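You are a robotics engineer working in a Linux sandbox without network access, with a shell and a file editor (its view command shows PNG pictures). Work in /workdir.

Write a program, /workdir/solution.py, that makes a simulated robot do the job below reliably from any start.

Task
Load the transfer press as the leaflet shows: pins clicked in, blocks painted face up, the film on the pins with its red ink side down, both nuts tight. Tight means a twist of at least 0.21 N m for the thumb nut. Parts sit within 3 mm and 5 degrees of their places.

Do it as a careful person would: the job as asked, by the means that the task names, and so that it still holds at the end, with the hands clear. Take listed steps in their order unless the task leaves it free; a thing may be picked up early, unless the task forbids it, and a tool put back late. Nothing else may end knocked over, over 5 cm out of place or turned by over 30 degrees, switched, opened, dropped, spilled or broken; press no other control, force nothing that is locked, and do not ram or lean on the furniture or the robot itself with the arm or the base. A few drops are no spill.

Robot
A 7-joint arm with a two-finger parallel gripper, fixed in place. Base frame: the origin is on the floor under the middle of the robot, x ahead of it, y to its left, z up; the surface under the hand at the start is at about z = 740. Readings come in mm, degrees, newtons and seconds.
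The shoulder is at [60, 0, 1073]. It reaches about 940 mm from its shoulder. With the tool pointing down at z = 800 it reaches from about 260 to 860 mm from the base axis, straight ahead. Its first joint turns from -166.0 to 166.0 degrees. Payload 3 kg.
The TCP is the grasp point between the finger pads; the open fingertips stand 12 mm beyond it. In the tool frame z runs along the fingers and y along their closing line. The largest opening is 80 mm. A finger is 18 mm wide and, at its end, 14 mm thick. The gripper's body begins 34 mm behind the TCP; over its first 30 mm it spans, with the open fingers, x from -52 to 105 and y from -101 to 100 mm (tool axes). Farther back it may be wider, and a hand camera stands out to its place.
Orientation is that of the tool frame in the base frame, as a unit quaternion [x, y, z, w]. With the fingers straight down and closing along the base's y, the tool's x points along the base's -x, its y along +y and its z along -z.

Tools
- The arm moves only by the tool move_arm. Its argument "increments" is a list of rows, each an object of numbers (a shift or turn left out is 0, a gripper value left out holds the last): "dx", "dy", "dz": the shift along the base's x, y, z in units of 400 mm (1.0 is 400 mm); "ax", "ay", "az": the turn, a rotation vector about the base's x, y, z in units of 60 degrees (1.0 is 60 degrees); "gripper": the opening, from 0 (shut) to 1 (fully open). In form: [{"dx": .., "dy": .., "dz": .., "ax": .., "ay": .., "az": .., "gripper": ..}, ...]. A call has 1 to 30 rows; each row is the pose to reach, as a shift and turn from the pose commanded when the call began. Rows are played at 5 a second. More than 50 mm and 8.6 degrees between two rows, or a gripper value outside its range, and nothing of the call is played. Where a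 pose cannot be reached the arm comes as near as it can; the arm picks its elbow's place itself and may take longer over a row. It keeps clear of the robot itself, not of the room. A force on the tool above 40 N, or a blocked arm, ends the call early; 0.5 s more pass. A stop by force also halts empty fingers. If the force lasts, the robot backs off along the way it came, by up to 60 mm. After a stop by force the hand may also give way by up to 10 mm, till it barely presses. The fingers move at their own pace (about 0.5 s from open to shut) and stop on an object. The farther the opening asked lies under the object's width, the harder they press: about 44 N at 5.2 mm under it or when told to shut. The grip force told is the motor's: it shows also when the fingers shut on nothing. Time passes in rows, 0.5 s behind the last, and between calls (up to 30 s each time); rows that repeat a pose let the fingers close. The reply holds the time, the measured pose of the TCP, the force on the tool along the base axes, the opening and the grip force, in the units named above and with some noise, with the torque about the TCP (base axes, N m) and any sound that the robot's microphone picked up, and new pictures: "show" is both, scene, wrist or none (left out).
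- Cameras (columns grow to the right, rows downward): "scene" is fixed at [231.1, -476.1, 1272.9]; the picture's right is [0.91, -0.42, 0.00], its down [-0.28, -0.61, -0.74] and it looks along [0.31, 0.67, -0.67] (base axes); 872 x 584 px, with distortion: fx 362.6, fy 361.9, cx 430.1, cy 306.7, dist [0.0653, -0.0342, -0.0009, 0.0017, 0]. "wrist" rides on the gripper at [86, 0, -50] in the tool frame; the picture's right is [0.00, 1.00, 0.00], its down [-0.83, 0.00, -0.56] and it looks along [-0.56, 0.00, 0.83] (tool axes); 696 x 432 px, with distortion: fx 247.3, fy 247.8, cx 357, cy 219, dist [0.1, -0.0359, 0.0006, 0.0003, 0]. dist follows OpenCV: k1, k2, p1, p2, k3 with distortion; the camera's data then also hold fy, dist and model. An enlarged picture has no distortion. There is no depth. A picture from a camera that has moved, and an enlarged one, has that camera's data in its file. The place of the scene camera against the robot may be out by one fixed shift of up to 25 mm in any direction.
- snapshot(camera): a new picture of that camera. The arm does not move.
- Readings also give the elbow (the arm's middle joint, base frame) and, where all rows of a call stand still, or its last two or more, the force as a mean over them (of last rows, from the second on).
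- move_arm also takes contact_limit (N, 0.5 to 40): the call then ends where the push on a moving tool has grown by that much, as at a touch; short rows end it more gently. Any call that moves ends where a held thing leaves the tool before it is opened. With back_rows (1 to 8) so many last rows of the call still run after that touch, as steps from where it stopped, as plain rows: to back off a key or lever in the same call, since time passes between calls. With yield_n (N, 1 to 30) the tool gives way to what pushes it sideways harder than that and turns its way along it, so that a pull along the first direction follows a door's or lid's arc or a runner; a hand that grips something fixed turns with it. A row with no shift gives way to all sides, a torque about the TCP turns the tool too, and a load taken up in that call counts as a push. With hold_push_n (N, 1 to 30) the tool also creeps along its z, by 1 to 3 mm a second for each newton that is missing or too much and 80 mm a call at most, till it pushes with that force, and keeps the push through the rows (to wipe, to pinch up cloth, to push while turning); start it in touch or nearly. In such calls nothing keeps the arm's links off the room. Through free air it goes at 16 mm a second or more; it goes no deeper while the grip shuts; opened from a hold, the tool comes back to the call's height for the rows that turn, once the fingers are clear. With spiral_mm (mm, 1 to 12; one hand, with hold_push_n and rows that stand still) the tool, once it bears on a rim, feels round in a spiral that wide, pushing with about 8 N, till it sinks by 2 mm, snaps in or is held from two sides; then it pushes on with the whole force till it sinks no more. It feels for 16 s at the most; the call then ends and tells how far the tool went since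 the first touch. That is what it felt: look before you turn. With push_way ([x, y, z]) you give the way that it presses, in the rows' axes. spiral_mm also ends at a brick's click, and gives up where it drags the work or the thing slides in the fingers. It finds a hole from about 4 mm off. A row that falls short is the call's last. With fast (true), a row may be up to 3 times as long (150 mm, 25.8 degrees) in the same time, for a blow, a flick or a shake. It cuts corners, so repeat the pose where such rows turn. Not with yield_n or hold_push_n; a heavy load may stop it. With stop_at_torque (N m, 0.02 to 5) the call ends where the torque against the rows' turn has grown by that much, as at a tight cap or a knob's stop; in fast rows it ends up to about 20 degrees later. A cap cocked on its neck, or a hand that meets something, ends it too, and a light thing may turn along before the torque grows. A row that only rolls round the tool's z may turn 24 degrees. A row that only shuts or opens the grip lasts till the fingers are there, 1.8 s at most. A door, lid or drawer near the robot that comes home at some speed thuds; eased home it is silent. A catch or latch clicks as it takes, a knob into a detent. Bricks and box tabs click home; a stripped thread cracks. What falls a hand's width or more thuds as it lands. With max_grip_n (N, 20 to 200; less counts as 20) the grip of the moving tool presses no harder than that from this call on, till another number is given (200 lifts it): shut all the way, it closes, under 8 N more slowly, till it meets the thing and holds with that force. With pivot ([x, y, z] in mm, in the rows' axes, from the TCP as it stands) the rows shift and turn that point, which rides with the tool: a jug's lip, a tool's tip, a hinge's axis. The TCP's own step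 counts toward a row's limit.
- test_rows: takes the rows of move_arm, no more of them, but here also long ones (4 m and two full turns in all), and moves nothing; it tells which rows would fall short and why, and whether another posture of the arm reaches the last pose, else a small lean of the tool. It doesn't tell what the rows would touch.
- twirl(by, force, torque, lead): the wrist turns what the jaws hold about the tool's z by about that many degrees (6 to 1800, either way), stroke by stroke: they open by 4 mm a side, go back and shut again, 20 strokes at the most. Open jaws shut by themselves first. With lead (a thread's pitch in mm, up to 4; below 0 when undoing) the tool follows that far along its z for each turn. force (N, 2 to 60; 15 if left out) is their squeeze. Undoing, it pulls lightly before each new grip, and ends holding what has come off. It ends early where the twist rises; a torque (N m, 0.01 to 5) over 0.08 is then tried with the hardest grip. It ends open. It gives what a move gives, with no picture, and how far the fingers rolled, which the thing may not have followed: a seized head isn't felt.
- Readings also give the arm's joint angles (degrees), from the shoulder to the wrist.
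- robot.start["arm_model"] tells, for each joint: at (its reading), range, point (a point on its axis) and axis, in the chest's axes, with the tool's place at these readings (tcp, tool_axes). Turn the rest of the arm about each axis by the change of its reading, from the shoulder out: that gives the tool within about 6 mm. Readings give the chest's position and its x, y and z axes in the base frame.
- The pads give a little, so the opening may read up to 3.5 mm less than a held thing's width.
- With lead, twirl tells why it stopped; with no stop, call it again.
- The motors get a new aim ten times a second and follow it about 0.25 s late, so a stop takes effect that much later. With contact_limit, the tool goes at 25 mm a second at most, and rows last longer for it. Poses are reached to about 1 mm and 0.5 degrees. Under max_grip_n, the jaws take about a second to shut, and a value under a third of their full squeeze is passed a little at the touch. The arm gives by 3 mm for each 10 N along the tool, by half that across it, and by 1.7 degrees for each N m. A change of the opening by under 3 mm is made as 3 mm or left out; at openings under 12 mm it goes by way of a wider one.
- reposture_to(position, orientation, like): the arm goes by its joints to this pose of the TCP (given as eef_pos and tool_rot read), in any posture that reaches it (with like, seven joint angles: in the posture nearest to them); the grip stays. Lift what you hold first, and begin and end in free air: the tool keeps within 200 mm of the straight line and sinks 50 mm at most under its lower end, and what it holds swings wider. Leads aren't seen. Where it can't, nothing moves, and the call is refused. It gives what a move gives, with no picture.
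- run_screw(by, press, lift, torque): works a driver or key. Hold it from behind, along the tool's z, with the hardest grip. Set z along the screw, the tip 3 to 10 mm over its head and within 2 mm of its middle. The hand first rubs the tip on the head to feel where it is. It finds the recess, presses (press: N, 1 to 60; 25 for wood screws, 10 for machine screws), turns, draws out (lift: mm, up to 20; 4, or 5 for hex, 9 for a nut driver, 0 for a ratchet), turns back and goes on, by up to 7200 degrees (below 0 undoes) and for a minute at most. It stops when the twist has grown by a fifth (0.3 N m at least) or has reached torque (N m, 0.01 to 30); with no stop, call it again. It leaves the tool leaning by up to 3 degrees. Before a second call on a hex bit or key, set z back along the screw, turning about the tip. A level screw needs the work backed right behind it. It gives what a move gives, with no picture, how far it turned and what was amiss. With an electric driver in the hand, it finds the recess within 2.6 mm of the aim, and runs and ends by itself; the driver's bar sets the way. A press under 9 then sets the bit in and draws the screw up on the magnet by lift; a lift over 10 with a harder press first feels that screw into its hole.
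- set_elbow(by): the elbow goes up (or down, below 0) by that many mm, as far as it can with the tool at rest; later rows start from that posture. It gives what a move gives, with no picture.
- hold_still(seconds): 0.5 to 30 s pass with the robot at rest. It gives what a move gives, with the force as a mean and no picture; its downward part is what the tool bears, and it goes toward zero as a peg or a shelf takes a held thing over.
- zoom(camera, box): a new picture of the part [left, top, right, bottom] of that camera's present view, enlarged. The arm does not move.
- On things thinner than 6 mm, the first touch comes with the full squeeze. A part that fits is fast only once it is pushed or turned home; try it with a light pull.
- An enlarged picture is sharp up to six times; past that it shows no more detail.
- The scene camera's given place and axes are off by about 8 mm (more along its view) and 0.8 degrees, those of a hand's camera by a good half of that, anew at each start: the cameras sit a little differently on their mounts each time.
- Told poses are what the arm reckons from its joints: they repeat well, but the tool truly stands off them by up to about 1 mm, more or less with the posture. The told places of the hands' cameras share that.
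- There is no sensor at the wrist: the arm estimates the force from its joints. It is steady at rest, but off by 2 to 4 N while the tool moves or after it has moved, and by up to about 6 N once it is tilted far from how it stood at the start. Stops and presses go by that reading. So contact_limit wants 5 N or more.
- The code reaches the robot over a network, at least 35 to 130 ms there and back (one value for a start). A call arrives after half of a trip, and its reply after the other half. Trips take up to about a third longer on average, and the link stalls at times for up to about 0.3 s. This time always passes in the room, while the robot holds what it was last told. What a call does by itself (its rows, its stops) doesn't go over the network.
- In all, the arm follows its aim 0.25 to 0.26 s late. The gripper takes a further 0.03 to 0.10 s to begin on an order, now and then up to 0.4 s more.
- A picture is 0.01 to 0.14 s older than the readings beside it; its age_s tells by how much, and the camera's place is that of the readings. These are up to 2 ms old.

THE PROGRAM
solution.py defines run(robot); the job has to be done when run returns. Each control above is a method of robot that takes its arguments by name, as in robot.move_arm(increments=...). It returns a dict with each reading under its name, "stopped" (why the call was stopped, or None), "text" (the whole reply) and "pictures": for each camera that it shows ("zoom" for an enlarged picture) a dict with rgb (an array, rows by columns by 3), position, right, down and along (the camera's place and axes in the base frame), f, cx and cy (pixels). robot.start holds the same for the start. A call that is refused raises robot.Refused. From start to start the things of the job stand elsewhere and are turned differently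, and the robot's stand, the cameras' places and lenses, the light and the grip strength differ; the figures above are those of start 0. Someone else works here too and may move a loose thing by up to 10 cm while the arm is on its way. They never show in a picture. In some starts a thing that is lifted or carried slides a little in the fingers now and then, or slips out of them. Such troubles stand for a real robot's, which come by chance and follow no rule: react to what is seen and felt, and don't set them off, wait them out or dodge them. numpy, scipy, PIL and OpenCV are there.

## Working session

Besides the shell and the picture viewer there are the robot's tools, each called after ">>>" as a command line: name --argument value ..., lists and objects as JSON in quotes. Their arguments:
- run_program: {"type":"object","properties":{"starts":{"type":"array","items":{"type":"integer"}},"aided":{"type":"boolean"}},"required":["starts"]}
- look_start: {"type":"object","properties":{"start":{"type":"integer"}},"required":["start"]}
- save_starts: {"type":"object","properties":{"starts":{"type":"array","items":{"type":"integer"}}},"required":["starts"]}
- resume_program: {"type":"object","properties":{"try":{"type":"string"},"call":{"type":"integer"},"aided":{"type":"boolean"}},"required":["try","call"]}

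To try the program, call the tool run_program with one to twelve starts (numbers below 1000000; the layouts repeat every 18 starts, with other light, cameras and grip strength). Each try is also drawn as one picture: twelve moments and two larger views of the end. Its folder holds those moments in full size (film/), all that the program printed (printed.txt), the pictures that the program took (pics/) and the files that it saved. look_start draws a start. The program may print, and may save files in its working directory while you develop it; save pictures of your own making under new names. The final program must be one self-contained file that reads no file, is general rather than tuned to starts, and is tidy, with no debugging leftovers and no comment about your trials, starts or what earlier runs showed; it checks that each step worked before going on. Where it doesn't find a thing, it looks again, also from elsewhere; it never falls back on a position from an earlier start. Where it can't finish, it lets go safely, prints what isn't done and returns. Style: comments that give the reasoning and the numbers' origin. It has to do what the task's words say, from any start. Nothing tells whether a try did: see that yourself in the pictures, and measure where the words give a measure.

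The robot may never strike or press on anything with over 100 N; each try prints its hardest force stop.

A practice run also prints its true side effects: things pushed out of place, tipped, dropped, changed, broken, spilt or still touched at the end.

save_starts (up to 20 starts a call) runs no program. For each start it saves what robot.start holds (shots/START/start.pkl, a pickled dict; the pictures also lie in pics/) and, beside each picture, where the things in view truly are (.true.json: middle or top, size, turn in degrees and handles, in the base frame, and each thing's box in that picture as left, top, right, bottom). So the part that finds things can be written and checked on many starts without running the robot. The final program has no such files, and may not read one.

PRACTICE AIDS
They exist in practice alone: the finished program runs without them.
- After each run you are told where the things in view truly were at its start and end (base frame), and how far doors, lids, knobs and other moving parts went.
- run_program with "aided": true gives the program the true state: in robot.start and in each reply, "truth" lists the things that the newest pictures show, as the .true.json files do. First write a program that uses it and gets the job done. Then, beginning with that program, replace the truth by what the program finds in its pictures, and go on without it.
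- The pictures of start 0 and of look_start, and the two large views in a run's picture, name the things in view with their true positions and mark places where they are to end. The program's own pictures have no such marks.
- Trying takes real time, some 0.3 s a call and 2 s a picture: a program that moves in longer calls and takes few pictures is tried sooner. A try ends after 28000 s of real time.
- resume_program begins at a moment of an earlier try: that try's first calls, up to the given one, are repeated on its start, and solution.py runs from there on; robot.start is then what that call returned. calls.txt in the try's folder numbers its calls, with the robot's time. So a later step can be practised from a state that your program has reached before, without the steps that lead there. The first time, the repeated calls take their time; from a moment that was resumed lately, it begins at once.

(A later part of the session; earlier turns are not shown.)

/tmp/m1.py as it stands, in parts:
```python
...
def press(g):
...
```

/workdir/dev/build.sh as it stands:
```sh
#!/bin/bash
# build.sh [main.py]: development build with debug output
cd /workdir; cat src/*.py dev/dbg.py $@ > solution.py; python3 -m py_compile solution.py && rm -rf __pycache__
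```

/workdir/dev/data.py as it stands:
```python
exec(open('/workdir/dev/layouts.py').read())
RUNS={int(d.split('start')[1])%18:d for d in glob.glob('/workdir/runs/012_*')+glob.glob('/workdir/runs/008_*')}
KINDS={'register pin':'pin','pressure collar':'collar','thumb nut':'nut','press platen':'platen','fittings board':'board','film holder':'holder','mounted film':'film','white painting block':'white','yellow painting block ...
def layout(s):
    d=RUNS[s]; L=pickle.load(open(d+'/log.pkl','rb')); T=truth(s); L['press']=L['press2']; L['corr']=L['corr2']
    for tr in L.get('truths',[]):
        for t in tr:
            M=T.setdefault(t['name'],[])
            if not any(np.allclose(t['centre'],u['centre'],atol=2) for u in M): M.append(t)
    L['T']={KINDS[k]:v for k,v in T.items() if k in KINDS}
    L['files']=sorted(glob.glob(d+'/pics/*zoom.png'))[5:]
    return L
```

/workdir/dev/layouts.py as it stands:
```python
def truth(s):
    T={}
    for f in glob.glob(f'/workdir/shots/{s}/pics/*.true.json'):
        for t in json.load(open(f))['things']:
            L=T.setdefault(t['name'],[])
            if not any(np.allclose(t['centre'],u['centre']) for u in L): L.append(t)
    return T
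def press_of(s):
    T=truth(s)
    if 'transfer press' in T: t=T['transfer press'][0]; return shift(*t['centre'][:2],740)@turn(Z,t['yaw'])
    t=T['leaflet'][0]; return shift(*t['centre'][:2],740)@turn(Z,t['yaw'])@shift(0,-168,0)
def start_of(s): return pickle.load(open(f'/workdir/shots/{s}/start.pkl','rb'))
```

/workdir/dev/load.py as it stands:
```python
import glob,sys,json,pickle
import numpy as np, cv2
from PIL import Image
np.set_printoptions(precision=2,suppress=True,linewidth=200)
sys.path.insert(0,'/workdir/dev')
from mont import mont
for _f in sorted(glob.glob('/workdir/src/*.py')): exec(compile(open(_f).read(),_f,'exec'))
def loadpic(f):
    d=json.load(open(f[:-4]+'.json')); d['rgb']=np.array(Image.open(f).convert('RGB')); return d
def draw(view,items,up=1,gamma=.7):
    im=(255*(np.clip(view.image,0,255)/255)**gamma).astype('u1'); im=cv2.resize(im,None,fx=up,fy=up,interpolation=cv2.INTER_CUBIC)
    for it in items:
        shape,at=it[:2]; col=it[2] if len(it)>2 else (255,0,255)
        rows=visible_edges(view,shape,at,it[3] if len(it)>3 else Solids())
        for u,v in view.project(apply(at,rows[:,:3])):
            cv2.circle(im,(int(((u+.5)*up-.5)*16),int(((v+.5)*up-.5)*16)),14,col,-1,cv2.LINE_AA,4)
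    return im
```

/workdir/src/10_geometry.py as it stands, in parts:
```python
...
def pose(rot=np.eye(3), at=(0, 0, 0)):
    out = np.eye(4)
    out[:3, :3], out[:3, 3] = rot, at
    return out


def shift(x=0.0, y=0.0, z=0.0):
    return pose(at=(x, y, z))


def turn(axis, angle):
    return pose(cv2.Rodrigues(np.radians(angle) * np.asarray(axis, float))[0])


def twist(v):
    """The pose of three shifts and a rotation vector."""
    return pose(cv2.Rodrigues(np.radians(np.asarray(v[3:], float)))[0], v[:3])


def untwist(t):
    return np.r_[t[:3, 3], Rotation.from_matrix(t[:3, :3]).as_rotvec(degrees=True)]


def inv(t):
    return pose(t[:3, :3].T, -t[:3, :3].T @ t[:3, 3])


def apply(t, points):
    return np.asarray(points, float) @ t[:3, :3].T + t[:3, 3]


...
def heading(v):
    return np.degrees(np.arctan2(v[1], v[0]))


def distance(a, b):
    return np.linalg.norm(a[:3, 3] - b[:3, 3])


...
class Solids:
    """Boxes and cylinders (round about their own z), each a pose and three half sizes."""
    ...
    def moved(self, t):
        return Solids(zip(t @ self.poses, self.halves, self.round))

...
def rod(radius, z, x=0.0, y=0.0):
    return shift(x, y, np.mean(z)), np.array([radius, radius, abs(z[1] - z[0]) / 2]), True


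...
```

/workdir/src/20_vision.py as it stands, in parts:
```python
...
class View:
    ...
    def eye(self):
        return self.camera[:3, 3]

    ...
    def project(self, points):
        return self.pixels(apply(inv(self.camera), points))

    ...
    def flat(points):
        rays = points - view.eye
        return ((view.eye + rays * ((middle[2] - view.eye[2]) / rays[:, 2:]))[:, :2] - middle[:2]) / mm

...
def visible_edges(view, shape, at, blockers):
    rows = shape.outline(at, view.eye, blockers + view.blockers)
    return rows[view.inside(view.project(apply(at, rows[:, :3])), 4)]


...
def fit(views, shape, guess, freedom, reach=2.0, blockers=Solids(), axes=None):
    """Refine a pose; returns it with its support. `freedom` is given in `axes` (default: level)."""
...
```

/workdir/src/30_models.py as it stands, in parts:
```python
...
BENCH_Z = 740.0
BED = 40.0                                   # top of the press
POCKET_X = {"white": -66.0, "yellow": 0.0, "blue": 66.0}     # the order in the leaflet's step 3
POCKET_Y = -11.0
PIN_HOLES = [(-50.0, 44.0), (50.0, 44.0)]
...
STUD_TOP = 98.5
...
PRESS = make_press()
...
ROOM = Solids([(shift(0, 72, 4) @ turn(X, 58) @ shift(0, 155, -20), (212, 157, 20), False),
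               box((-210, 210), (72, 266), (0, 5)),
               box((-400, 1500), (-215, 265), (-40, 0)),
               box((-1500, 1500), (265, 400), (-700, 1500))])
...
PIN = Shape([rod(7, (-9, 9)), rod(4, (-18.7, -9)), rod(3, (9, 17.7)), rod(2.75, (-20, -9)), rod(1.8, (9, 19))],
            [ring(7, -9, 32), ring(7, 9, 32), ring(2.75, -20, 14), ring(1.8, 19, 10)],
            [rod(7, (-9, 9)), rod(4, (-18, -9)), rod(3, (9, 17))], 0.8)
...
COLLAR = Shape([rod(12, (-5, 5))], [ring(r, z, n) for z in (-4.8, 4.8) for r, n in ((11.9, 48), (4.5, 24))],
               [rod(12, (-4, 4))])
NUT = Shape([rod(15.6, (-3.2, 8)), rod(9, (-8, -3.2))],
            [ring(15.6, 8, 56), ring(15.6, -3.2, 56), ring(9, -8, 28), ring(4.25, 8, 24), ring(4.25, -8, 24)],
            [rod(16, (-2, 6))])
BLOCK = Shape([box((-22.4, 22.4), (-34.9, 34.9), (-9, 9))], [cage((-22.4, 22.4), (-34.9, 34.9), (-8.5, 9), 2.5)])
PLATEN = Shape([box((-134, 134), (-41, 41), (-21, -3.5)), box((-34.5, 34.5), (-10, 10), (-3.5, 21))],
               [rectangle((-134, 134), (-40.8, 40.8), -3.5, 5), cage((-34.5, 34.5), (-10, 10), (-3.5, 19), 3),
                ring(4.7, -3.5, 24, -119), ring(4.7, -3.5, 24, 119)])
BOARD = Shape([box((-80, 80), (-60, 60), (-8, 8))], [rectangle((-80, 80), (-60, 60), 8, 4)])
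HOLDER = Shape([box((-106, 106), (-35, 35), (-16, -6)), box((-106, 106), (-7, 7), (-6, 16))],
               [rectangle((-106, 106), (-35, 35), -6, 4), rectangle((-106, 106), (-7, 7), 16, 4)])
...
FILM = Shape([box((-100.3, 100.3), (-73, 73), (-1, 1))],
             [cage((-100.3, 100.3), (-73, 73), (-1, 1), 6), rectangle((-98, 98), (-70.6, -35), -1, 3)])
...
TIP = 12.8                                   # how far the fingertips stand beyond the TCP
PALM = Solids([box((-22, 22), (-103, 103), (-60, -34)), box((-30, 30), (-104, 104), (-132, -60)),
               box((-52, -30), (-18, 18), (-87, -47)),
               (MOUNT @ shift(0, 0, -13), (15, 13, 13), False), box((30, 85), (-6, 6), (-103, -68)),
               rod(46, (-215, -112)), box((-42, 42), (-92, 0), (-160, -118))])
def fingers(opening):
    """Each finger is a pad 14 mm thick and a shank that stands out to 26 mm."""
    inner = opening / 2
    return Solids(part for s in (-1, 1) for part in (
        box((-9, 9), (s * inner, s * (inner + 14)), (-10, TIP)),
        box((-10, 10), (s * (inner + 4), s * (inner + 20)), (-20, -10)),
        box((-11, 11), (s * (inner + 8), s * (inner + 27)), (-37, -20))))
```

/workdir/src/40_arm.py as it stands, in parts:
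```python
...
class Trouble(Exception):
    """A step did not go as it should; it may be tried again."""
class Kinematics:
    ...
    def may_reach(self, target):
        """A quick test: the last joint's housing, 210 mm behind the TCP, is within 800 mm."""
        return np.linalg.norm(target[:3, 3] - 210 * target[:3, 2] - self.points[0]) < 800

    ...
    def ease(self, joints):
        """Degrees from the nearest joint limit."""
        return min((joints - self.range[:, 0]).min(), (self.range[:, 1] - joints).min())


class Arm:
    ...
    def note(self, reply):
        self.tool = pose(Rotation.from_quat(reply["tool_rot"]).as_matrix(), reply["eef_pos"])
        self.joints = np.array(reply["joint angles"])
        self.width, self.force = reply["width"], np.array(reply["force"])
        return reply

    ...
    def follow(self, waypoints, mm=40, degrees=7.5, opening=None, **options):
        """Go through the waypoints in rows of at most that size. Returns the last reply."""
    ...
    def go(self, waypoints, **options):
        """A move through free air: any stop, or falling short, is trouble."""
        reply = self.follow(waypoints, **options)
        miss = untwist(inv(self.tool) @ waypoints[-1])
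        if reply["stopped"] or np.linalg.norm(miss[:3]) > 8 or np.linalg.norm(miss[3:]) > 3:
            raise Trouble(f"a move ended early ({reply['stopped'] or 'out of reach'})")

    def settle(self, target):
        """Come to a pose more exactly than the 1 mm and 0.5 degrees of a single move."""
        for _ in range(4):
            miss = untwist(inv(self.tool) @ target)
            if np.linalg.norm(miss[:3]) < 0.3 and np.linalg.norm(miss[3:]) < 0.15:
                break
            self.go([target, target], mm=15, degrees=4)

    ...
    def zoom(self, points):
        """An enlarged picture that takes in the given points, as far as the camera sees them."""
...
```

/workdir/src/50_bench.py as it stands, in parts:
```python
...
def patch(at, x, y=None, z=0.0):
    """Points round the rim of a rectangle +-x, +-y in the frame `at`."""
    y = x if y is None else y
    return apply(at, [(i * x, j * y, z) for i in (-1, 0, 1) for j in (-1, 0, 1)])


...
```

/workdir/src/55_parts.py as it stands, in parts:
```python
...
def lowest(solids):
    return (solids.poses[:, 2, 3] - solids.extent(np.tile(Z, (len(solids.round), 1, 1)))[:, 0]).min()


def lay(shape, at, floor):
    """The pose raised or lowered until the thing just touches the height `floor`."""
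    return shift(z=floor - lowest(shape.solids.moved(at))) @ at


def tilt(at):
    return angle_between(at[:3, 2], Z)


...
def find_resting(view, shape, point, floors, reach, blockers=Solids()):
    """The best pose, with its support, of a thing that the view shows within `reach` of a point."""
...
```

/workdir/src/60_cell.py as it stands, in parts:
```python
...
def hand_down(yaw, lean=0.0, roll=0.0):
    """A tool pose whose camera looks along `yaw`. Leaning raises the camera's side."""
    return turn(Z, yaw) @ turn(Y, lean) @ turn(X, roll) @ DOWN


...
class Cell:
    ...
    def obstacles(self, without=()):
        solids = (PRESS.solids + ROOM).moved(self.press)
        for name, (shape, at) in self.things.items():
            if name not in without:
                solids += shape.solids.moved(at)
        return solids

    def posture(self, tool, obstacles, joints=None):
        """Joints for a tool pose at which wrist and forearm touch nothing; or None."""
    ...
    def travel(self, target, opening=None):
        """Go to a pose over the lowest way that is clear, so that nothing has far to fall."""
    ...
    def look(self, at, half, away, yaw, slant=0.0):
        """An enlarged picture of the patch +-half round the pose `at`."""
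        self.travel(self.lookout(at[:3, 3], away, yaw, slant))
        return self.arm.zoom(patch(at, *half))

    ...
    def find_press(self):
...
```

```bash
cd /workdir; cat > src/70_grips.py <<'E'


# ---------------------------------------------------------------------------------------------
# Ways to take hold of each part. Each has a cost, which says how far it is from the plain way.
# ---------------------------------------------------------------------------------------------

# `hold` is the part's pose in the tool frame once the fingers have shut on its `width`.
Grip = collections.namedtuple("Grip", "cost tool hold opening width")

# A pin has to turn by 90 degrees. Taken at this lean it goes in at -28, where the camera still
# clears the press; the palm then needs the pin to lie on something 15 mm high or more.
PIN_LEAN = 62


def level_grips(at, point, width, yaws, leans, slides, tips):
    """Grips at a point with the closing line level and the fingertips no lower than `tips`.

    `yaws` holds a cost, the hand's heading, and the part's pose after the fingers have aligned it."""
    for (cost, yaw, aligned), lean, slide in itertools.product(yaws, leans, slides):
        tool = pose(hand_down(yaw, lean)[:3, :3], point + slide * turn(Z, yaw)[:3, 0])
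        drop = TIP * np.cos(np.radians(lean)) + 9 * abs(np.sin(np.radians(lean)))
        tool[2, 3] = max(tool[2, 3], tips + drop)
        for price, spare in ((0, 11), (4, 6.5)):
            yield Grip(cost + abs(lean) / 3 + abs(slide - slides[0]) + price, tool, inv(tool) @ aligned,
                       min(80, width + spare), width)


def round_grips(shape, at):
    """Grips across a pin or a disc."""
    centre, width = at[:3, 3], 2 * shape.solids.halves[0, 0]
    tips = lowest(shape.solids.moved(at)) + 1.5
    if shape is not PIN and not 10 < tilt(at) < 170:
        yaws = [(0, yaw, shift(*centre) @ turn(Z, yaw) @ turn(Y, 180 * round(tilt(at) / 180))) for yaw in range(0, 360, 10)]
        yield from level_grips(at, centre, width, yaws, (0, 15, -15, 30), (0, 4, -4), tips)
        return
    # Fingers that come askew turn a light, round part into line as they shut.
    along = heading(at[:3, 2])
    yaws = [(abs(skew) / 2, along + skew + flip, shift(*centre) @ turn(Z, along + skew) @ turn(Y, tilt(at)))
            for skew in (0, 12, -12, 25, -25) for flip in (0, 180)]
    for grip in level_grips(at, centre, width, yaws, (0, 12, -12, 24, -24, 36, 48), (0, 4, -4), tips):
        yield grip
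    if shape is PIN:
        # Held towards its thin end, so that the fingertips stay above the press as it goes in.
        yield from level_grips(at, centre, width, yaws[:1], (PIN_LEAN,), (7.5,), tips)
        ends = [(25, along + side, yaws[0][2]) for side in (90, -90)]
        yield from level_grips(at, centre - 0.5 * at[:3, 2], 39, ends, (0, 15, -15, 30), (0, 4, -4), tips)


def film_grips(at):
    """Grips on the faces of the film's red tab, coming in askew: the wrist cannot bend far
    enough to offer it to the press from straight ahead."""
    for side, slant in itertools.product((1, -1), range(-75, 76, 15)):
        hand = shift(80 * np.sin(np.radians(slant)), -63) @ turn(Z, slant) @ pose(np.c_[side * X, -side * Z, Y])
        yield Grip(abs(abs(slant) - 30) / 5, at @ hand, inv(hand), 22, 2)


def grips_for(shape, at):
    along = heading(at[:3, 0])
    if shape is FILM:
        grips = film_grips(at)
    elif shape is PLATEN:
        grips = level_grips(at, apply(at, (0, 0, 11)), 20, [(0, along, at), (0, along + 180, at)],
                            (0, 12, -12, 24, -24, 36, 45), (0,), at[2, 3])
    elif shape is BLOCK:
        # The fingertips stay 8 mm up its side, to end above the pocket's rim.
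        grips = (grip for width, offset in ((69.8, 0), (44.8, 90)) for grip in level_grips(
            at, at[:3, 3], width, [(0, along + offset + flip, at) for flip in (0, 180)],
            (0, 12, -12, 24), (0, 5, -5, 10, -10), at[2, 3] - 1))
    else:
        grips = round_grips(shape, at)
    return sorted(grips, key=lambda grip: grip.cost)
E
cat > src/80_handling.py <<'E'


# ---------------------------------------------------------------------------------------------
# Picking up and putting down.
# ---------------------------------------------------------------------------------------------

Plan = collections.namedtuple("Plan", "cost grip goal")
RELEASE = 6.5                                # the fingers open by this much to let a part go


class Lost(Trouble):
    """A part is not where it was seen, or no longer in the hand."""


def near(solids, point, reach):
    gaps = solids.gaps(Solids([rod(1, (point[2] - 1, point[2] + 1), *point[:2])]))
    return Solids(itertools.compress(solids, gaps < reach))


class Handler(Cell):
    def strain(self, tool, opening, obstacles):
        """The cost of a hand pose: tight gaps, joints near their limits; infinite if impossible."""
        kinematics = self.arm.kinematics
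        if tool[2, 2] > -0.1 or not kinematics.may_reach(tool):
            return np.inf
        hand = fingers(opening) + PALM
        # The floor under the fingertips is known well, so their margin is judged 3 mm higher up.
        wanted = np.r_[[1, 1, 2] * 2, [4] * len(PALM.round)]
        spare = np.inf
        for rise in (0, 3, 15, 30):
            gaps = hand.moved(shift(z=rise) @ tool).gaps(obstacles) - wanted
            if gaps.min() < 0:
                return np.inf
            if rise == 3:
                spare = min(gaps[:6].min(), gaps[6:].min() / 2)
        joints = self.posture(tool, obstacles)
        if joints is None or self.posture(shift(z=45) @ tool, obstacles, joints) is None:
            return np.inf
        return 5 * max(0, 3 - spare) + max(0, 25 - kinematics.ease(joints)) / 2 + abs(joints[6] + 45) / 60

    def plan(self, name, at, goals, served=None):
        """The cheapest grip on a part at pose `at` that serves one of the (cost, pose) goals."""
        shape = self.things[name][0]
        others = self.obstacles(without=[name])
        here = near(others, at[:3, 3], 450) + shape.solids.moved(at)
        served = {} if served is None else served
        best = Plan(np.inf, None, None)
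        for grip in grips_for(shape, at):
            if grip.cost >= best.cost:
                break
            key = (np.round(grip.hold, 2) + 0).tobytes()
            if key in served and grip.cost + served[key].cost >= best.cost:
                continue
            cost = grip.cost + self.strain(grip.tool, grip.opening, here)
            if cost >= best.cost:
                continue
            if key not in served:
                served[key] = self.serve(grip, goals, others)
            if cost + served[key].cost < best.cost:
                best = Plan(cost + served[key].cost, grip, served[key].goal)
        return best if best.grip else None

    def serve(self, grip, goals, obstacles):
        best = Plan(np.inf, grip, None)
        for cost, goal in sorted(goals, key=lambda g: g[0]):
            if cost < best.cost:
                cost += self.strain(goal @ inv(grip.hold), grip.width + RELEASE, obstacles)
                best = min(best, Plan(cost, grip, goal), key=lambda p: p.cost)
        return best

    def rests_for(self, name, goals):
        """Places to put a part down from where it can be taken as the goals need it."""
        shape, at = self.things[name]
        others, served = self.obstacles(without=[name]), {}
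        if shape is PIN:
            # The press's front corners are high enough, and far from the bench's edge.
            spots = [self.press @ shift(side * x, y, BED) for side in (1, -1) for x, y in ((119, -43), (123, -47))]
            ways = [turn(Z, yaw) @ turn(Y, 90) for yaw in range(0, 360, 10)]
        else:
            spots = self.free_spots(name)
            ways = [turn(Z, yaw) for yaw in range(0, 360, 30)]
        rests = []
        for spot, way in itertools.product(spots, ways):
            rest = lay(shape, spot @ way, spot[2, 3])
            if shape.solids.moved(shift(z=3) @ rest).gaps(others).min() > 2.9:
                plan = self.plan(name, rest, goals, served)
                if plan:
                    rests.append((plan.cost, rest))
        if shape in (COLLAR, NUT):
            # A disc let go within 35 degrees of flat falls flat.
            rests += [(cost + abs(tip) / 2, lay(shape, rest @ turn(Y, tip), BENCH_Z))
                      for cost, rest in rests for tip in (12, -12, 24, -24, 35, -35)]
        return rests

    def free_spots(self, name):
        """The two places on the bench's front strip that have most room, and are near the part."""
        at = self.things[name][1]
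        others = self.obstacles(without=[name])
        spots = [self.press @ shift(x, y) for x in range(-340, 300, 20) for y in (-150, -135, -120)]
        room = Solids((spot @ shift(z=60), (1, 1, 1), True) for spot in spots)
        room.poses[:, 2, 3], room.halves[:, 2] = BENCH_Z + 110, 109
        gaps = room.gaps(Solids(s for s in others if s[0][2, 3] > BENCH_Z))
        merit = np.minimum(gaps, 75) - [distance(spot, at) / 20 for spot in spots]
        return [spots[i] for i in np.argsort(-merit)[:2]]

    def fetch(self, name, goals):
        """Get a part into the hand for one of the goals, by way of a rest if need be."""
        for _ in range(5):
            shape, at = self.things[name][0], self.examine(name)
            plan = self.plan(name, at, goals)
            if plan:
                self.pick(name, plan.grip)
                return plan
            plan = self.plan(name, at, self.rests_for(name, goals))
            if not plan and shape is PIN:
                plan = self.plan(name, at, [(0, lay(PIN, spot @ turn(Z, yaw) @ turn(Y, 90), BENCH_Z))
                                            for spot in self.free_spots(name) for yaw in range(0, 360, 30)])
            if not plan:
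                raise Trouble(f"there is no way to take hold of the {name}")
            self.pick(name, plan.grip)
            self.put_down(name, plan)
        raise Trouble(f"the {name} will not lie as it is needed")

    def pick(self, name, grip):
        arm, (shape, at) = self.arm, self.things[name]
        dbg("pick", name, rel(self, at), "tool", rel(self, grip.tool), "cost", grip.cost, "open", grip.opening)
        self.travel(shift(z=30) @ grip.tool, grip.opening)
        seen = self.confirm(name)
        tool = seen @ inv(at) @ grip.tool
        arm.go([shift(z=20) @ tool], mm=10)
        arm.settle(shift(z=20) @ tool)
        if self.lower(tool, 0, 8) > 1.5:
            arm.follow([shift(z=30) @ arm.tool], mm=10)
            raise Lost(f"the fingers met something on the way to the {name}")
        hold = inv(arm.tool) @ tool @ grip.hold
        hold[1, 3] = grip.hold[1, 3]
        show(self, "grip", arm.grip(0))
        # The pads give by up to 3.5 mm.
        if not max(0.3, grip.width - 4) < arm.width < grip.width + 2:
            arm.grip(grip.opening)
            arm.follow([shift(z=30) @ arm.tool], mm=10)
            raise Lost(f"the fingers did not shut on the {name}")
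        self.held, self.grip_width = (shape, hold), arm.width
        del self.things[name]
        way = -30 * at[:3, 1] if shape is FILM else 15 * Z
        reply = arm.follow([shift(*way) @ arm.tool], mm=4, contact_limit=15)
        show(self, "lift", reply)
        self.feel(name)

    def feel(self, name):
        if self.arm.width < max(0.2, self.grip_width - 3):
            self.held = None
            raise Lost(f"the {name} slipped out of the fingers")

    def lower(self, target, beyond, limit=6, mm=2):
        """Down to a pose and `beyond`, till something is touched. Returns the height left over."""
        reply = self.arm.follow([shift(z=-beyond) @ target], mm=mm, contact_limit=limit)
        show(self, "lower", reply)
        return self.arm.tool[2, 3] - target[2, 3]

    def see_held(self, name, also=()):
        """Measure how the part sits in the fingers now. Returns the picture, which shows `also` too."""
        arm, (shape, hold) = self.arm, self.held
        corners = np.vstack([apply(arm.tool @ hold, shape.edges[:, :3]), *also])
        view = arm.zoom(np.vstack([corners + 6 * d for d in (X, -X, Y, -Y, Z, -Z)]))
        self.feel(name)
        # Between flat pads a part can only slide and turn in their plane.
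        found = []
        for slide in [(0, 0, 0), *itertools.product((-5, 0, 5), (-5, 0, 5), (-10, 0, 10))]:
            guess = view.tool @ twist((slide[0], 0, slide[1], 0, slide[2], 0)) @ hold
            found.append(fit([view], shape, guess, (2, 0.4, 2, 0.7, 4, 0.7), 2.0, self.obstacles(), view.tool))
            if found[0][1] > 0.7:
                break
        at, score = max(found, key=lambda f: f[1])
        dbg("held", name, score, len(found), untwist(inv(view.tool) @ at @ inv(hold))[3:], (inv(view.tool) @ at - hold)[:3, 3])
        keep(view, [(shape, at), (PRESS, self.press, (0, 255, 0), self.obstacles() + shape.solids.moved(at))])
        if score > 0.4:
            self.held = (shape, inv(view.tool) @ at)
        return view

    def bring_over(self, name, plan, height, marks=()):
        """Hold the part `height` above its goal, true to the press as seen beside it. Returns the tool's goal."""
        arm, goal = self.arm, plan.goal
        self.travel(shift(z=height) @ goal @ inv(self.held[1]))
        view = self.see_held(name, marks)
        shape, hold = self.held
        if len(marks):
            loose = Solids(s for shape, at in self.things.values() for s in shape.solids.moved(at))
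            seen, score = fit([view], PRESS, self.press, (0.7, 0.7, 0.3, 0, 0, 0), 1.5, loose + shape.solids.moved(view.tool @ hold))
            dbg("press seen", score, untwist(inv(self.press) @ seen)[:3])
            if score > 0.5 and distance(seen, self.press) < 2.5:
                goal = seen @ inv(self.press) @ goal
        tool = goal @ inv(hold)
        arm.settle(shift(z=height) @ tool)
        self.feel(name)
        return tool

    def let_go(self, name, plan):
        arm, (shape, hold) = self.arm, self.held
        self.things[name], self.held = (shape, arm.tool @ hold), None
        arm.grip(min(80, plan.grip.width + RELEASE))
        arm.go([shift(z=30) @ arm.tool], mm=8)

    def put_down(self, name, plan):
        dbg("put down", name, rel(self, plan.goal), "tool", rel(self, plan.goal @ inv(plan.grip.hold)), plan.cost)
        tool = self.bring_over(name, plan, 12)
        self.lower(tool, 2, 5, 1)
        self.let_go(name, plan)
E
cat > src/90_job.py <<'E'


# ---------------------------------------------------------------------------------------------
# The steps of the leaflet.
# ---------------------------------------------------------------------------------------------

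BLOCK_TOP = BED + 18                         # the pins' shoulders end at the same height
FILM_TOP = BLOCK_TOP + 2
PLATEN_TOP = FILM_TOP + 17.5
COLLAR_TOP = PLATEN_TOP + 10


class Loader(Handler):
    def round_goals(self, x, y, z):
        return [(0, self.press @ shift(x, y, z) @ turn(Z, yaw)) for yaw in range(0, 360, 6)]

    def push(self, force, rows=6, **options):
        arm = self.arm
        reply = arm.note(self.robot.move_arm(increments=arm.rows([arm.tool] * rows), hold_push_n=force,
                                             push_way=[0, 0, -1], **options))
        show(self, f"push {force}", reply)
        return reply

    def load_pin(self, name, hole):
        arm = self.arm
        plan = self.fetch(name, self.round_goals(*hole, BED + 9))
        tool = self.bring_over(name, plan, 16, [patch(self.press @ shift(*hole, BED), 20)])
        dbg("left", self.lower(tool, 2, 6, 1))
        for force in (12, 20, 30):
            self.push(force)
            dbg("left", arm.tool[2, 3] - tool[2, 3])
        self.let_go(name, plan)

    def load_block(self, name):
        seat = self.press @ shift(POCKET_X[name], POCKET_Y, BED + 9)
        plan = self.fetch(name, [(0, seat), (0, seat @ turn(Z, 180))])
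        tool = self.bring_over(name, plan, 20, [patch(seat, 30, 42, -4)])
        dbg("left", self.lower(tool, 2, 6, 1.5))
        self.let_go(name, plan)

    def load_film(self, name):
        arm = self.arm
        hinge = self.press @ shift(0, PIN_HOLES[0][1], BLOCK_TOP + 8)
        plan = self.fetch(name, [(angle, hinge @ turn(X, -angle) @ shift(y=-58)) for angle in (18, 24, 30, 36)])
        self.see_held(name)
        tool = self.bring_over(name, plan, 20, [patch(hinge, 70, 15)])

    def load_platen(self, name):
        seat = self.press @ shift(0, POCKET_Y, FILM_TOP + 21)
        plan = self.fetch(name, [(0, seat), (0, seat @ turn(Z, 180))])
        tool = self.bring_over(name, plan, STUD_TOP - FILM_TOP + 8, [patch(seat, 125, 10, 10)])
        dbg("left", self.lower(tool, 3, 7, 2))
        self.let_go(name, plan)

    def load_collar(self, name, stud):
        plan = self.fetch(name, self.round_goals(*stud, PLATEN_TOP + 5))
        tool = self.bring_over(name, plan, STUD_TOP - PLATEN_TOP + 8, [patch(self.press @ shift(*stud, STUD_TOP - 8), 20)])
        dbg("left", self.lower(tool, 3, 6, 1.5))
        self.let_go(name, plan)

    def load_nut(self, name, stud):
        arm = self.arm
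        plan = self.fetch(name, self.round_goals(*stud, STUD_TOP + 8))
        tool = self.bring_over(name, plan, 8, [patch(self.press @ shift(*stud, STUD_TOP - 8), 20)])
        dbg("left", self.lower(tool, 12, 5, 1))
        for _ in range(4):
            reply = arm.note(self.robot.twirl(by=1500, force=20, torque=0.3, lead=1.25))
            show(self, "twirl", reply)
            if reply["stopped"]:
                break
        self.let_go(name, plan)
E
sed -i '1s/.*/import collections\nimport itertools/' src/10_geometry.py
cat > dev/exp.py <<'E'
def show(c,tag,r):
    dbg(' ',tag,'t%.0f'%r['clock'],'tcp',apply(inv(c.press),c.arm.tool[:3,3]),'F',r['force'],'w',r['width'],'g',r['grasp_force'],'stop',(r['stopped'] or '')[:60],'|',[l for l in r['text'].split('\n') if l.split(':')[0] not in STD and l!=r['stopped']])
STD=['clock', 'eef_pos', 'tool_rot', 'force', 'mean force', 'ft_torque', 'width', 'grasp_force', 'joint angles', 'elbow', "joints allow a turn about the tool's z of", 'chest position', 'chest axes','truth']
def rel(c,at): 
    r=inv(c.press)@at; return np.r_[r[:3,3],heading(r[:3,0]),r[:3,2]]
IMS=[]
def keep(view,items):
    cv2.imwrite('h%02d.jpg'%len(IMS),draw(view,items)[...,::-1]); dbg('   pic',len(IMS)); IMS.append(1)
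def draw(view,items,up=1,gamma=.7):
    im=(255*(np.clip(view.image,0,255)/255)**gamma).astype('u1'); im=cv2.resize(im,None,fx=up,fy=up,interpolation=cv2.INTER_CUBIC)
    for it in items:
        shape,at=it[:2]; col=it[2] if len(it)>2 else (255,0,255)
        rows=visible_edges(view,shape,at,it[3] if len(it)>3 else Solids())
        for u,v in view.project(apply(at,rows[:,:3])):
            cv2.circle(im,(int(((u+.5)*up-.5)*16),int(((v+.5)*up-.5)*16)),14,col,-1,cv2.LINE_AA,4)
    return im
E
cat > dev/main_exp.py <<'E'
class Aided(Loader):
    def setup(c):
        c.find_press(); del c.things['unseen']
        T={}
        for t in c.robot.start['truth']: T.setdefault(t['name'],[]).append(t)
        for n,S in (('fittings board',BOARD),('film holder',HOLDER),('press platen',PLATEN),('white painting block',BLOCK),('yellow painting block',BLOCK),('blue painting block',BLOCK),('thumb nut',NUT),('pressure collar',COLLAR)):
            for i,t in enumerate(T.get(n,[])): c.things[n.split()[0 if 'block' in n else 1]+(str(i) if S in(NUT,COLLAR) else '')]=(S,shift(*t['centre'])@turn(Z,t['yaw']))
        t=T['mounted film'][0]; c.things['film']=(FILM,shift(*t['centre'])@turn(Z,t['yaw'])@turn(X,-t['tilt']))
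        for i,t in enumerate(T['register pin']): c.things[f'pin{i}']=(PIN,shift(*t['centre'])@turn(Z,t['yaw'])@turn(Y,-90))
    def examine(c,name):
        S,at=c.things[name]
        if S is FILM: v=c.look(at@turn(X,90)@shift(z=0),(110,80),260,c.facing,45); v=c.arm.zoom(apply(at,S.edges[:,:3]*1.15)); at,s=fit([v],S,at,(3,3,.5,2,0,2),3,c.obstacles([name]))
        else:
            r=np.ptp(S.edges[:,:3])/2+18; v=c.look(shift(*at[:3,3]),(r,r),110+1.3*r,c.facing)
            at,s=find_resting(v,S,at[:3,3],[round(lowest(S.solids.moved(at))/2)*2],12,c.obstacles([name]))
        dbg('examine',name,s,rel(c,at)); keep(v,[(S,at)]); c.things[name]=(S,at); return at
    def confirm(c,name):
        S,at=c.things[name]; v=c.arm.zoom(np.vstack([apply(at,S.edges[:,:3])+6*d for d in (X,-X,Y,-Y)]))
        at2,s=fit([v],S,at,(1.5,1.5,.3,0,0,2),2,c.obstacles([name])); dbg('confirm',name,s,untwist(at2@inv(at))[5],(at2-at)[:3,3]); keep(v,[(S,at2)])
        if s<.35: raise Lost('gone')
        return at2
def run(robot):
    c=Aided(robot); c.setup()
    for i in (0,1): c.load_pin(f'pin{i}',PIN_HOLES[i])
    for n in POCKET_X: c.load_block(n)
    c.load_film('film')
E
dev/build.sh dev/exp.py dev/main_exp.py
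cat > /tmp/p.py <<'E'
exec(open('dev/load.py').read()); exec(open('dev/data.py').read()); exec(open('dev/exp.py').read())
import time
def dbg(*a): pass
class R: pass
def cell(s):
    r=R(); r.start=start_of(s); L=layout(s); c=Loader(r); c.press=L['press']; T=L['T']
    for k,S in (('board',BOARD),('holder',HOLDER),('platen',PLATEN),('white',BLOCK),('yellow',BLOCK),('blue',BLOCK),('nut',NUT),('collar',COLLAR)):
        for i,t in enumerate(T.get(k,[])): c.things[k+(str(i) if S in (NUT,COLLAR) else '')]=(S,shift(*t['centre'])@turn(Z,t['yaw'])@turn(Y,-t['tilt'] if S in (NUT,COLLAR) and t['tilt']<170 else 0))
    t=T['film'][0]; c.things['film']=(FILM,shift(*t['centre'])@turn(Z,t['yaw'])@turn(X,-t['tilt']))
    for i,t in enumerate(T['pin']): c.things[f'pin{i}']=(PIN,shift(*t['centre'])@turn(Z,t['yaw'])@turn(Y,-90))
    return c
def desc(c,t):
    r=inv(c.press)@t; return '%d/%d'%(heading(-r[:3,0]),np.degrees(np.arcsin(r[2,0])))
if __name__=='__main__':
  for s in map(int,sys.argv[1:]):
    c=cell(s)
    for i in (0,1):
        n=f'pin{i}'; t0=time.time(); G=c.round_goals(*PIN_HOLES[i],49); at=c.things[n][1]
        p=c.plan(n,at,G); t1=time.time(); Rs=c.rests_for(n,G); t2=time.time(); p2=c.plan(n,at,Rs)
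        print(s,n,p and p.cost,len(Rs),p2 and (round(p2.cost),round(p2.grip.cost),desc(c,p2.grip.tool),apply(inv(c.press),p2.goal[:3,3]).round(),desc(c,p2.goal@inv(p2.grip.hold))),'t %.1f %.1f %.1f'%(t1-t0,t2-t1,time.time()-t2))
        c.things[n]=(PIN,G[0][1])
E
python3 /tmp/p.py 1
```

```text
1 pin0 None 0 None t 2.4 19.2 1.3
1 pin1 None 0 None t 1.3 21.6 0.7
```

```bash
cd /workdir; cat > /tmp/q.py <<'E'
__name__='x'; exec(open('/tmp/p.py').read())
c=cell(1); O=c.obstacles(['pin0'])
rest=lay(PIN,c.press@shift(121,-45,40)@turn(Z,295)@turn(Y,90),780)
g=[g for g in grips_for(PIN,rest) if g.cost>20.5 and g.cost<20.7]
print([(desc(c,x.tool),x.opening) for x in g])
g=g[-1]; print(untwist(g.hold))
print((fingers(g.opening)+PALM).moved(g.tool).gaps(O), c.strain(g.tool,g.opening,O))
for i in (0,1):
  for cst,goal in c.round_goals(*PIN_HOLES[i],49)[8:24]:
    t=goal@inv(g.hold); print(desc(c,t),(fingers(20.5)+PALM).moved(t).gaps(O).round(1),c.posture(t,O) is not None,c.strain(t,20.5,O))
E
python3 /tmp/q.py
```

```text
[('-65/62', np.float64(25.0))]
[  -3.94    0.     10.59   -0.   -152.06   -0.  ]
[ 1.37 15.69 26.46  1.36 12.05 20.25 31.38 39.14 17.65 69.98 73.68 49.42 55.77] 1.3763102817720465
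48/-27 [-5.2 14.5 22.8  1.  14.5 22.8 17.6  2.1 65.9  9.4  4.5 32.5 45.2] True inf
54/-27 [-5.2 14.5 22.8  1.  14.5 22.8 25.  -5.5 65.9  9.4 13.5 38.5 49.3] True inf
60/-27 [ -3.7  14.5  22.8   1.   14.5  22.8  22.2 -10.5  65.9   9.4  22.3  39.8  52.4] True inf
66/-27 [-2.1 14.5 22.8  1.  14.5 22.8 15.  -2.7 65.9  9.4 30.7 41.6 54.8] True inf
72/-27 [-0.7 14.5 22.8  1.  14.5 22.8  6.7  4.1 65.9  9.4 33.6 43.8 56.5] True inf
78/-27 [ 0.6 14.5 22.8  1.  14.5 22.8  8.3  0.3 65.9  9.5 35.4 47.1 57.7] True inf
84/-27 [ 1.  14.5 22.8  1.  14.5 22.8  2.8 -1.5 65.9 12.5 36.6 50.1 58.9] True inf
90/-27 [ 1.  14.5 22.8  1.  14.5 22.8 -3.3  0.6 65.9 14.5 37.2 52.6 65.1] True inf
96/-27 [  1.   14.5  22.8   0.6  15.3  22.8 -10.    4.1  65.9  12.5  36.6  56.1  66.4] True inf
101/-27 [  1.   14.5  22.8  -1.4  15.8  22.8 -17.1   7.8  65.9   9.5  35.4  59.8  58.6] True inf
108/-27 [  1.   14.5  22.8  -3.3  16.2  22.8 -14.2  11.8  65.9   9.4  33.6  64.1  52.9] True inf
114/-27 [  1.   14.5  22.8  -5.   15.4  22.8 -10.1  15.9  65.9   5.6  31.1  73.5  50.4] True inf
119/-27 [ 1.  14.5 22.8 -5.2 14.5 22.8 -5.8 20.2 65.5  3.2 30.6 80.6 51.3] True inf
126/-27 [ 1.  14.5 22.8 -5.2 14.5 22.8 -1.5 24.5 65.9  3.2 30.6 86.  55.1] True inf
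131/-27 [ 1.  14.5 22.8 -5.2 14.5 22.8  6.3 28.8 65.9  3.2 30.6 87.7 64.1] True inf
138/-27 [ 1.  16.3 22.8 -5.2 14.5 22.8 10.8 27.3 65.1  3.2 30.6 87.7 71.5] True inf
48/-27 [-5.2 14.5 22.8  1.  14.5 22.8  6.3 28.8 65.9  3.2 30.6 87.7 86.8] True inf
54/-27 [-5.2 14.5 22.8  1.  14.5 22.8 -1.5 24.5 65.9  3.2 30.6 86.  82.5] True inf
60/-27 [-5.2 14.5 22.8  1.  14.5 22.8 -5.8 20.2 65.5  3.2 30.6 80.6 78.2] True inf
66/-27 [ -5.   15.4  22.8   1.   14.5  22.8 -10.1  15.9  65.9   5.6  31.1  73.5  73.9] True inf
72/-27 [ -3.3  16.2  22.8   1.   14.5  22.8 -14.2  11.8  65.9   9.4  33.6  64.1  69.8] True inf
78/-27 [ -1.4  15.8  22.8   1.   14.5  22.8 -17.1   7.8  65.9   9.5  35.4  59.8  65.8] True inf
84/-27 [  0.6  15.3  22.8   1.   14.5  22.8 -10.    4.1  65.9  12.5  36.6  56.1  62.1] True inf
90/-27 [ 1.  14.5 22.8  1.  14.5 22.8 -3.3  0.6 65.9 14.5 37.2 52.6 58.6] True inf
96/-27 [ 1.  14.5 22.8  1.  14.5 22.8  2.8 -1.5 65.9 12.5 36.6 50.1 55.3] True inf
101/-27 [ 1.  14.5 22.8  0.6 14.5 22.8  8.3  0.3 65.9  9.5 35.4 47.1 52.4] True inf
108/-27 [ 1.  14.5 22.8 -0.7 14.5 22.8 13.7  5.1 65.9  9.4 33.6 43.8 49.8] True inf
114/-27 [ 1.  14.5 22.8 -2.1 14.5 22.8 18.4  9.3 65.9  9.4 30.7 41.6 47.6] True inf
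119/-27 [ 1.  14.5 22.8 -3.7 14.5 22.8 22.2 12.6 65.9  9.4 22.3 39.8 45.8] True inf
126/-27 [ 1.  14.5 22.8 -5.2 14.5 22.8 25.  15.2 65.9  9.4 13.5 38.5 44.5] True inf
131/-27 [ 1.  14.5 22.8 -5.2 14.5 22.8 17.6 17.  65.9  9.4  4.5 37.5 44.1] True inf
138/-27 [ 1.  16.3 22.8 -5.2 14.5 22.8 10.8 17.9 65.9  9.4 -4.7 37.1 44.1] True inf
```

```bash
cd /workdir; python3 - <<'E'
s=open('src/70_grips.py').read()
s=s.replace('''# A pin has to turn by 90 degrees. Taken at this lean it goes in at -28, where the camera still
# clears the press; the palm then needs the pin to lie on something 15 mm high or more.
PIN_LEAN = 62
''','''# A pin has to turn by 90 degrees. Taken at these leans it goes in at -20 to -28, where the palm
# clears the studs; for that the pin has to lie on something, or the palm meets the bench.
PIN_LEANS = (70, 66, 62)
''').replace("(PIN_LEAN,), (7.5,), tips)","PIN_LEANS, (11,), tips)")
open('src/70_grips.py','w').write(s)
s=open('src/80_handling.py').read()
a=s.index("    def plan(self"); b=s.index("    def free_spots")
s=s[:a]+'''    def plan(self, name, at, goals):
        """The cheapest grip on a part at pose `at` that serves one of the (cost, pose) goals."""
        shape = self.things[name][0]
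        others = self.obstacles(without=[name])
        here = near(others, at[:3, 3], 450) + shape.solids.moved(at)
        served, best = {}, Plan(np.inf, None, None)
        for grip in grips_for(shape, at):
            if grip.cost + served.get(kind_of(grip), (0,))[0] >= best.cost:
                continue
            cost = grip.cost + self.strain(grip.tool, grip.opening, here)
            if cost < best.cost:
                if kind_of(grip) not in served:
                    served[kind_of(grip)] = self.serve(grip, goals, others)
                price, goal = served[kind_of(grip)]
                if cost + price < best.cost:
                    best = Plan(cost + price, grip, goal)
        return best if best.grip else None

    def serve(self, grip, goals, obstacles):
        """The cheapest goal for a part in this grip, with its cost."""
        best = (np.inf, None)
        for cost, goal in sorted(goals, key=lambda g: g[0]):
            if cost < best[0]:
                cost += self.strain(goal @ inv(grip.hold), grip.width + RELEASE, obstacles)
                best = min(best, (cost, goal), key=lambda g: g[0])
        return best

    def rests_for(self, name, goals):
        """Places to put a part down from where it can be taken as the goals need it."""
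        shape = self.things[name][0]
        others = self.obstacles(without=[name])
        if shape is PIN:
            # The press's front corners are high enough, and far from the bench's edge.
            spots = [self.press @ shift(side * x, y, BED) for side in (1, -1) for x, y in ((119, -43), (123, -47))]
            lying, yaws = lay(PIN, turn(Y, 90), 0), range(0, 360, 10)
        else:
            spots, lying, yaws = self.free_spots(name), lay(shape, np.eye(4), 0), range(0, 360, 30)
        useful = {}
        for grip in grips_for(shape, lying):
            if kind_of(grip) not in useful and (shape is PIN or grip.cost < 6):
                useful[kind_of(grip)] = (grip.cost + self.serve(grip, goals, others)[0], grip)
        rests = []
        for spot, yaw in itertools.product(spots, yaws):
            rest = spot @ turn(Z, yaw) @ lying
            if shape.solids.moved(shift(z=3) @ rest).gaps(others).min() > 2.9:
                rests.append((min(cost + self.strain(rest @ inv(grip.hold), grip.opening, others) if cost < np.inf else cost
                                  for cost, grip in useful.values()), rest))
        if shape in (COLLAR, NUT):
            # A disc let go within 35 degrees of flat falls flat.
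            rests += [(cost + abs(tip) / 2, lay(shape, rest @ turn(Y, tip), BENCH_Z))
                      for cost, rest in rests for tip in (12, -12, 24, -24, 35, -35)]
        return [rest for rest in rests if rest[0] < np.inf]

'''+s[b:]
s=s.replace('''class Handler(Cell):''','''def kind_of(grip):
    return (np.round(grip.hold, 2) + 0).tobytes()


class Handler(Cell):''')
open('src/80_handling.py','w').write(s)
E
python3 /tmp/p.py 1 2 3 4 5 6 7 8 9 > /tmp/o1 & python3 /tmp/p.py 0 10 11 12 13 14 15 16 17 > /tmp/o2; wait; cat /tmp/o1 /tmp/o2
```

```text
1 pin0 26.69732067264384 22 (34, 4, '-164/11', array([123., -47.,  47.]), '-50/12') t 2.2 2.6 3.9
1 pin1 None 22 (35, 4, '56/11', array([123., -47.,  47.]), '-50/12') t 1.2 2.4 2.6
2 pin0 None 16 (42, 4, '92/-11', array([123., -47.,  47.]), '90/-12') t 1.7 1.8 2.0
2 pin1 None 17 (32, 4, '164/-12', array([123., -47.,  47.]), '90/-12') t 1.7 2.2 2.6
3 pin0 None 24 None t 0.7 2.7 0.7
3 pin1 None 24 None t 0.8 2.6 0.8
4 pin0 None 16 (33, 4, '-151/-12', array([123., -47.,  47.]), '99/-11') t 1.5 2.2 2.3
4 pin1 None 16 (42, 0, '33/0', array([123., -47.,  47.]), '-80/0') t 0.6 1.9 0.8
5 pin0 None 0 None t 3.0 1.5 1.8
5 pin1 None 24 (33, 4, '98/-12', array([123., -47.,  47.]), '89/-12') t 2.1 2.3 3.1
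6 pin0 None 15 None t 0.4 1.9 0.4
6 pin1 26.33876269669185 15 (35, 4, '-166/12', array([123., -47.,  47.]), '-50/11') t 1.4 1.8 3.1
7 pin0 None 14 (43, 8, '-129/24', array([123., -47.,  47.]), '-30/23') t 1.5 1.4 1.4
7 pin1 None 22 None t 0.1 1.9 0.1
8 pin0 None 23 None t 0.8 2.4 1.5
8 pin1 None 23 (37, 4, '-148/11', array([123., -47.,  47.]), '-49/11') t 2.3 2.3 3.6
9 pin0 None 26 None t 0.7 2.3 0.6
9 pin1 None 26 (32, 4, '131/-12', array([123., -47.,  47.]), '119/-11') t 1.7 2.2 2.5
0 pin0 None 28 (66, 14, '-116/0', array([123., -47.,  47.]), '99/0') t 0.8 2.8 1.2
0 pin1 None 28 (33, 4, '-86/-11', array([123., -47.,  47.]), '89/-11') t 2.1 2.9 3.9
10 pin0 27.30947254635442 21 (32, 4, '119/-12', array([123., -47.,  47.]), '99/-12') t 1.7 2.4 3.4
10 pin1 None 21 (36, 4, '-161/11', array([123., -47.,  47.]), '-50/11') t 1.8 2.3 3.6
11 pin0 None 24 (40, 4, '166/-12', array([123., -47.,  47.]), '90/-12') t 2.4 2.9 4.0
11 pin1 None 24 (51, 0, '-164/0', array([123., -47.,  47.]), '90/0') t 0.7 2.6 1.6
12 pin0 None 26 None t 0.6 2.7 0.6
12 pin1 None 26 (33, 4, '-133/-11', array([123., -47.,  47.]), '89/-12') t 1.5 2.5 2.1
13 pin0 None 10 None t 0.6 1.4 0.6
13 pin1 None 17 (33, 4, '78/-11', array([123., -47.,  47.]), '89/-12') t 1.7 1.7 2.4
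14 pin0 None 14 (33, 4, '101/-12', array([123., -47.,  47.]), '99/-11') t 1.1 1.3 1.5
14 pin1 None 14 (32, 4, '135/-12', array([123., -47.,  47.]), '99/-11') t 1.1 1.3 1.8
15 pin0 None 28 None t 0.8 2.4 1.2
15 pin1 None 28 (35, 4, '116/11', array([123., -47.,  47.]), '-50/12') t 1.8 2.3 3.5
16 pin0 None 21 (55, 8, '22/23', array([123., -47.,  47.]), '-30/24') t 1.5 1.8 2.7
16 pin1 None 26 (84, 16, '-132/0', array([-123.,  -47.,   47.]), '-100/0') t 0.7 2.3 0.8
17 pin0 None 25 None t 0.6 2.5 0.6
17 pin1 None 25 (62, 18, '39/-12', array([123., -47.,  47.]), '90/-11') t 0.9 2.4 1.1
```

```bash
cd /workdir; cat > /tmp/top.py <<'E'
__name__='x'; exec(open('/tmp/p.py').read())
def foot(im,T,solids,col):
    for t,h,r in solids.moved(T):
        pts=apply(t,[(i*h[0],j*h[1],k*h[2]) for i in(-1,1) for j in(-1,1) for k in(-1,1)]) if not r else apply(t,[(h[0]*np.cos(a),h[0]*np.sin(a),k*h[2]) for a in np.arange(0,6.28,.3) for k in(-1,1)])
        cv2.polylines(im,[cv2.convexHull(np.int32(pts[:,:2]*(1,-1)*1.5*16+150*16))],True,col,1,cv2.LINE_AA,4)
def top(c,n,extra=None):
    im=np.full((300,300,3),255,'u1'); p=apply(inv(c.press),c.things[n][1][:3,3]); T=shift(*-p)@inv(c.press)
    foot(im,T,(PRESS.solids+ROOM).moved(c.press),(0,150,0))
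    for k,(S,at) in c.things.items(): foot(im,T,S.solids.moved(at),(255,0,0) if k==n else (0,0,0))
    if extra is not None: foot(im,T,extra,(0,0,255))
    return im
if sys.argv[1:]:
  ims=[]
  for a in sys.argv[1:]:
    s,n=a.split(':'); c=cell(int(s)); at=c.things[n][1]
    p=c.plan(n,at,[(0, lay(PIN, spot @ turn(Z, yaw) @ turn(Y, 90), BENCH_Z)) for spot in c.free_spots(n) for yaw in range(0, 360, 30)])
    im=top(c,n,p and fingers(p.grip.opening).moved(p.grip.tool)); cv2.putText(im,a+(' %d'%p.cost if p else ' none'),(5,20),0,.6,(0,0,0)); ims.append(im)
  while len(ims)%4: ims.append(ims[0]*0)
  Image.fromarray(np.vstack([np.hstack(ims[i:i+4]) for i in range(0,len(ims),4)])).save('/tmp/top.png')
E
python3 /tmp/top.py 3:pin0 3:pin1 5:pin0 6:pin0 7:pin1 8:pin0 9:pin0 12:pin0 13:pin0 15:pin0 17:pin0 0:pin0
```

```text
(no output)
```

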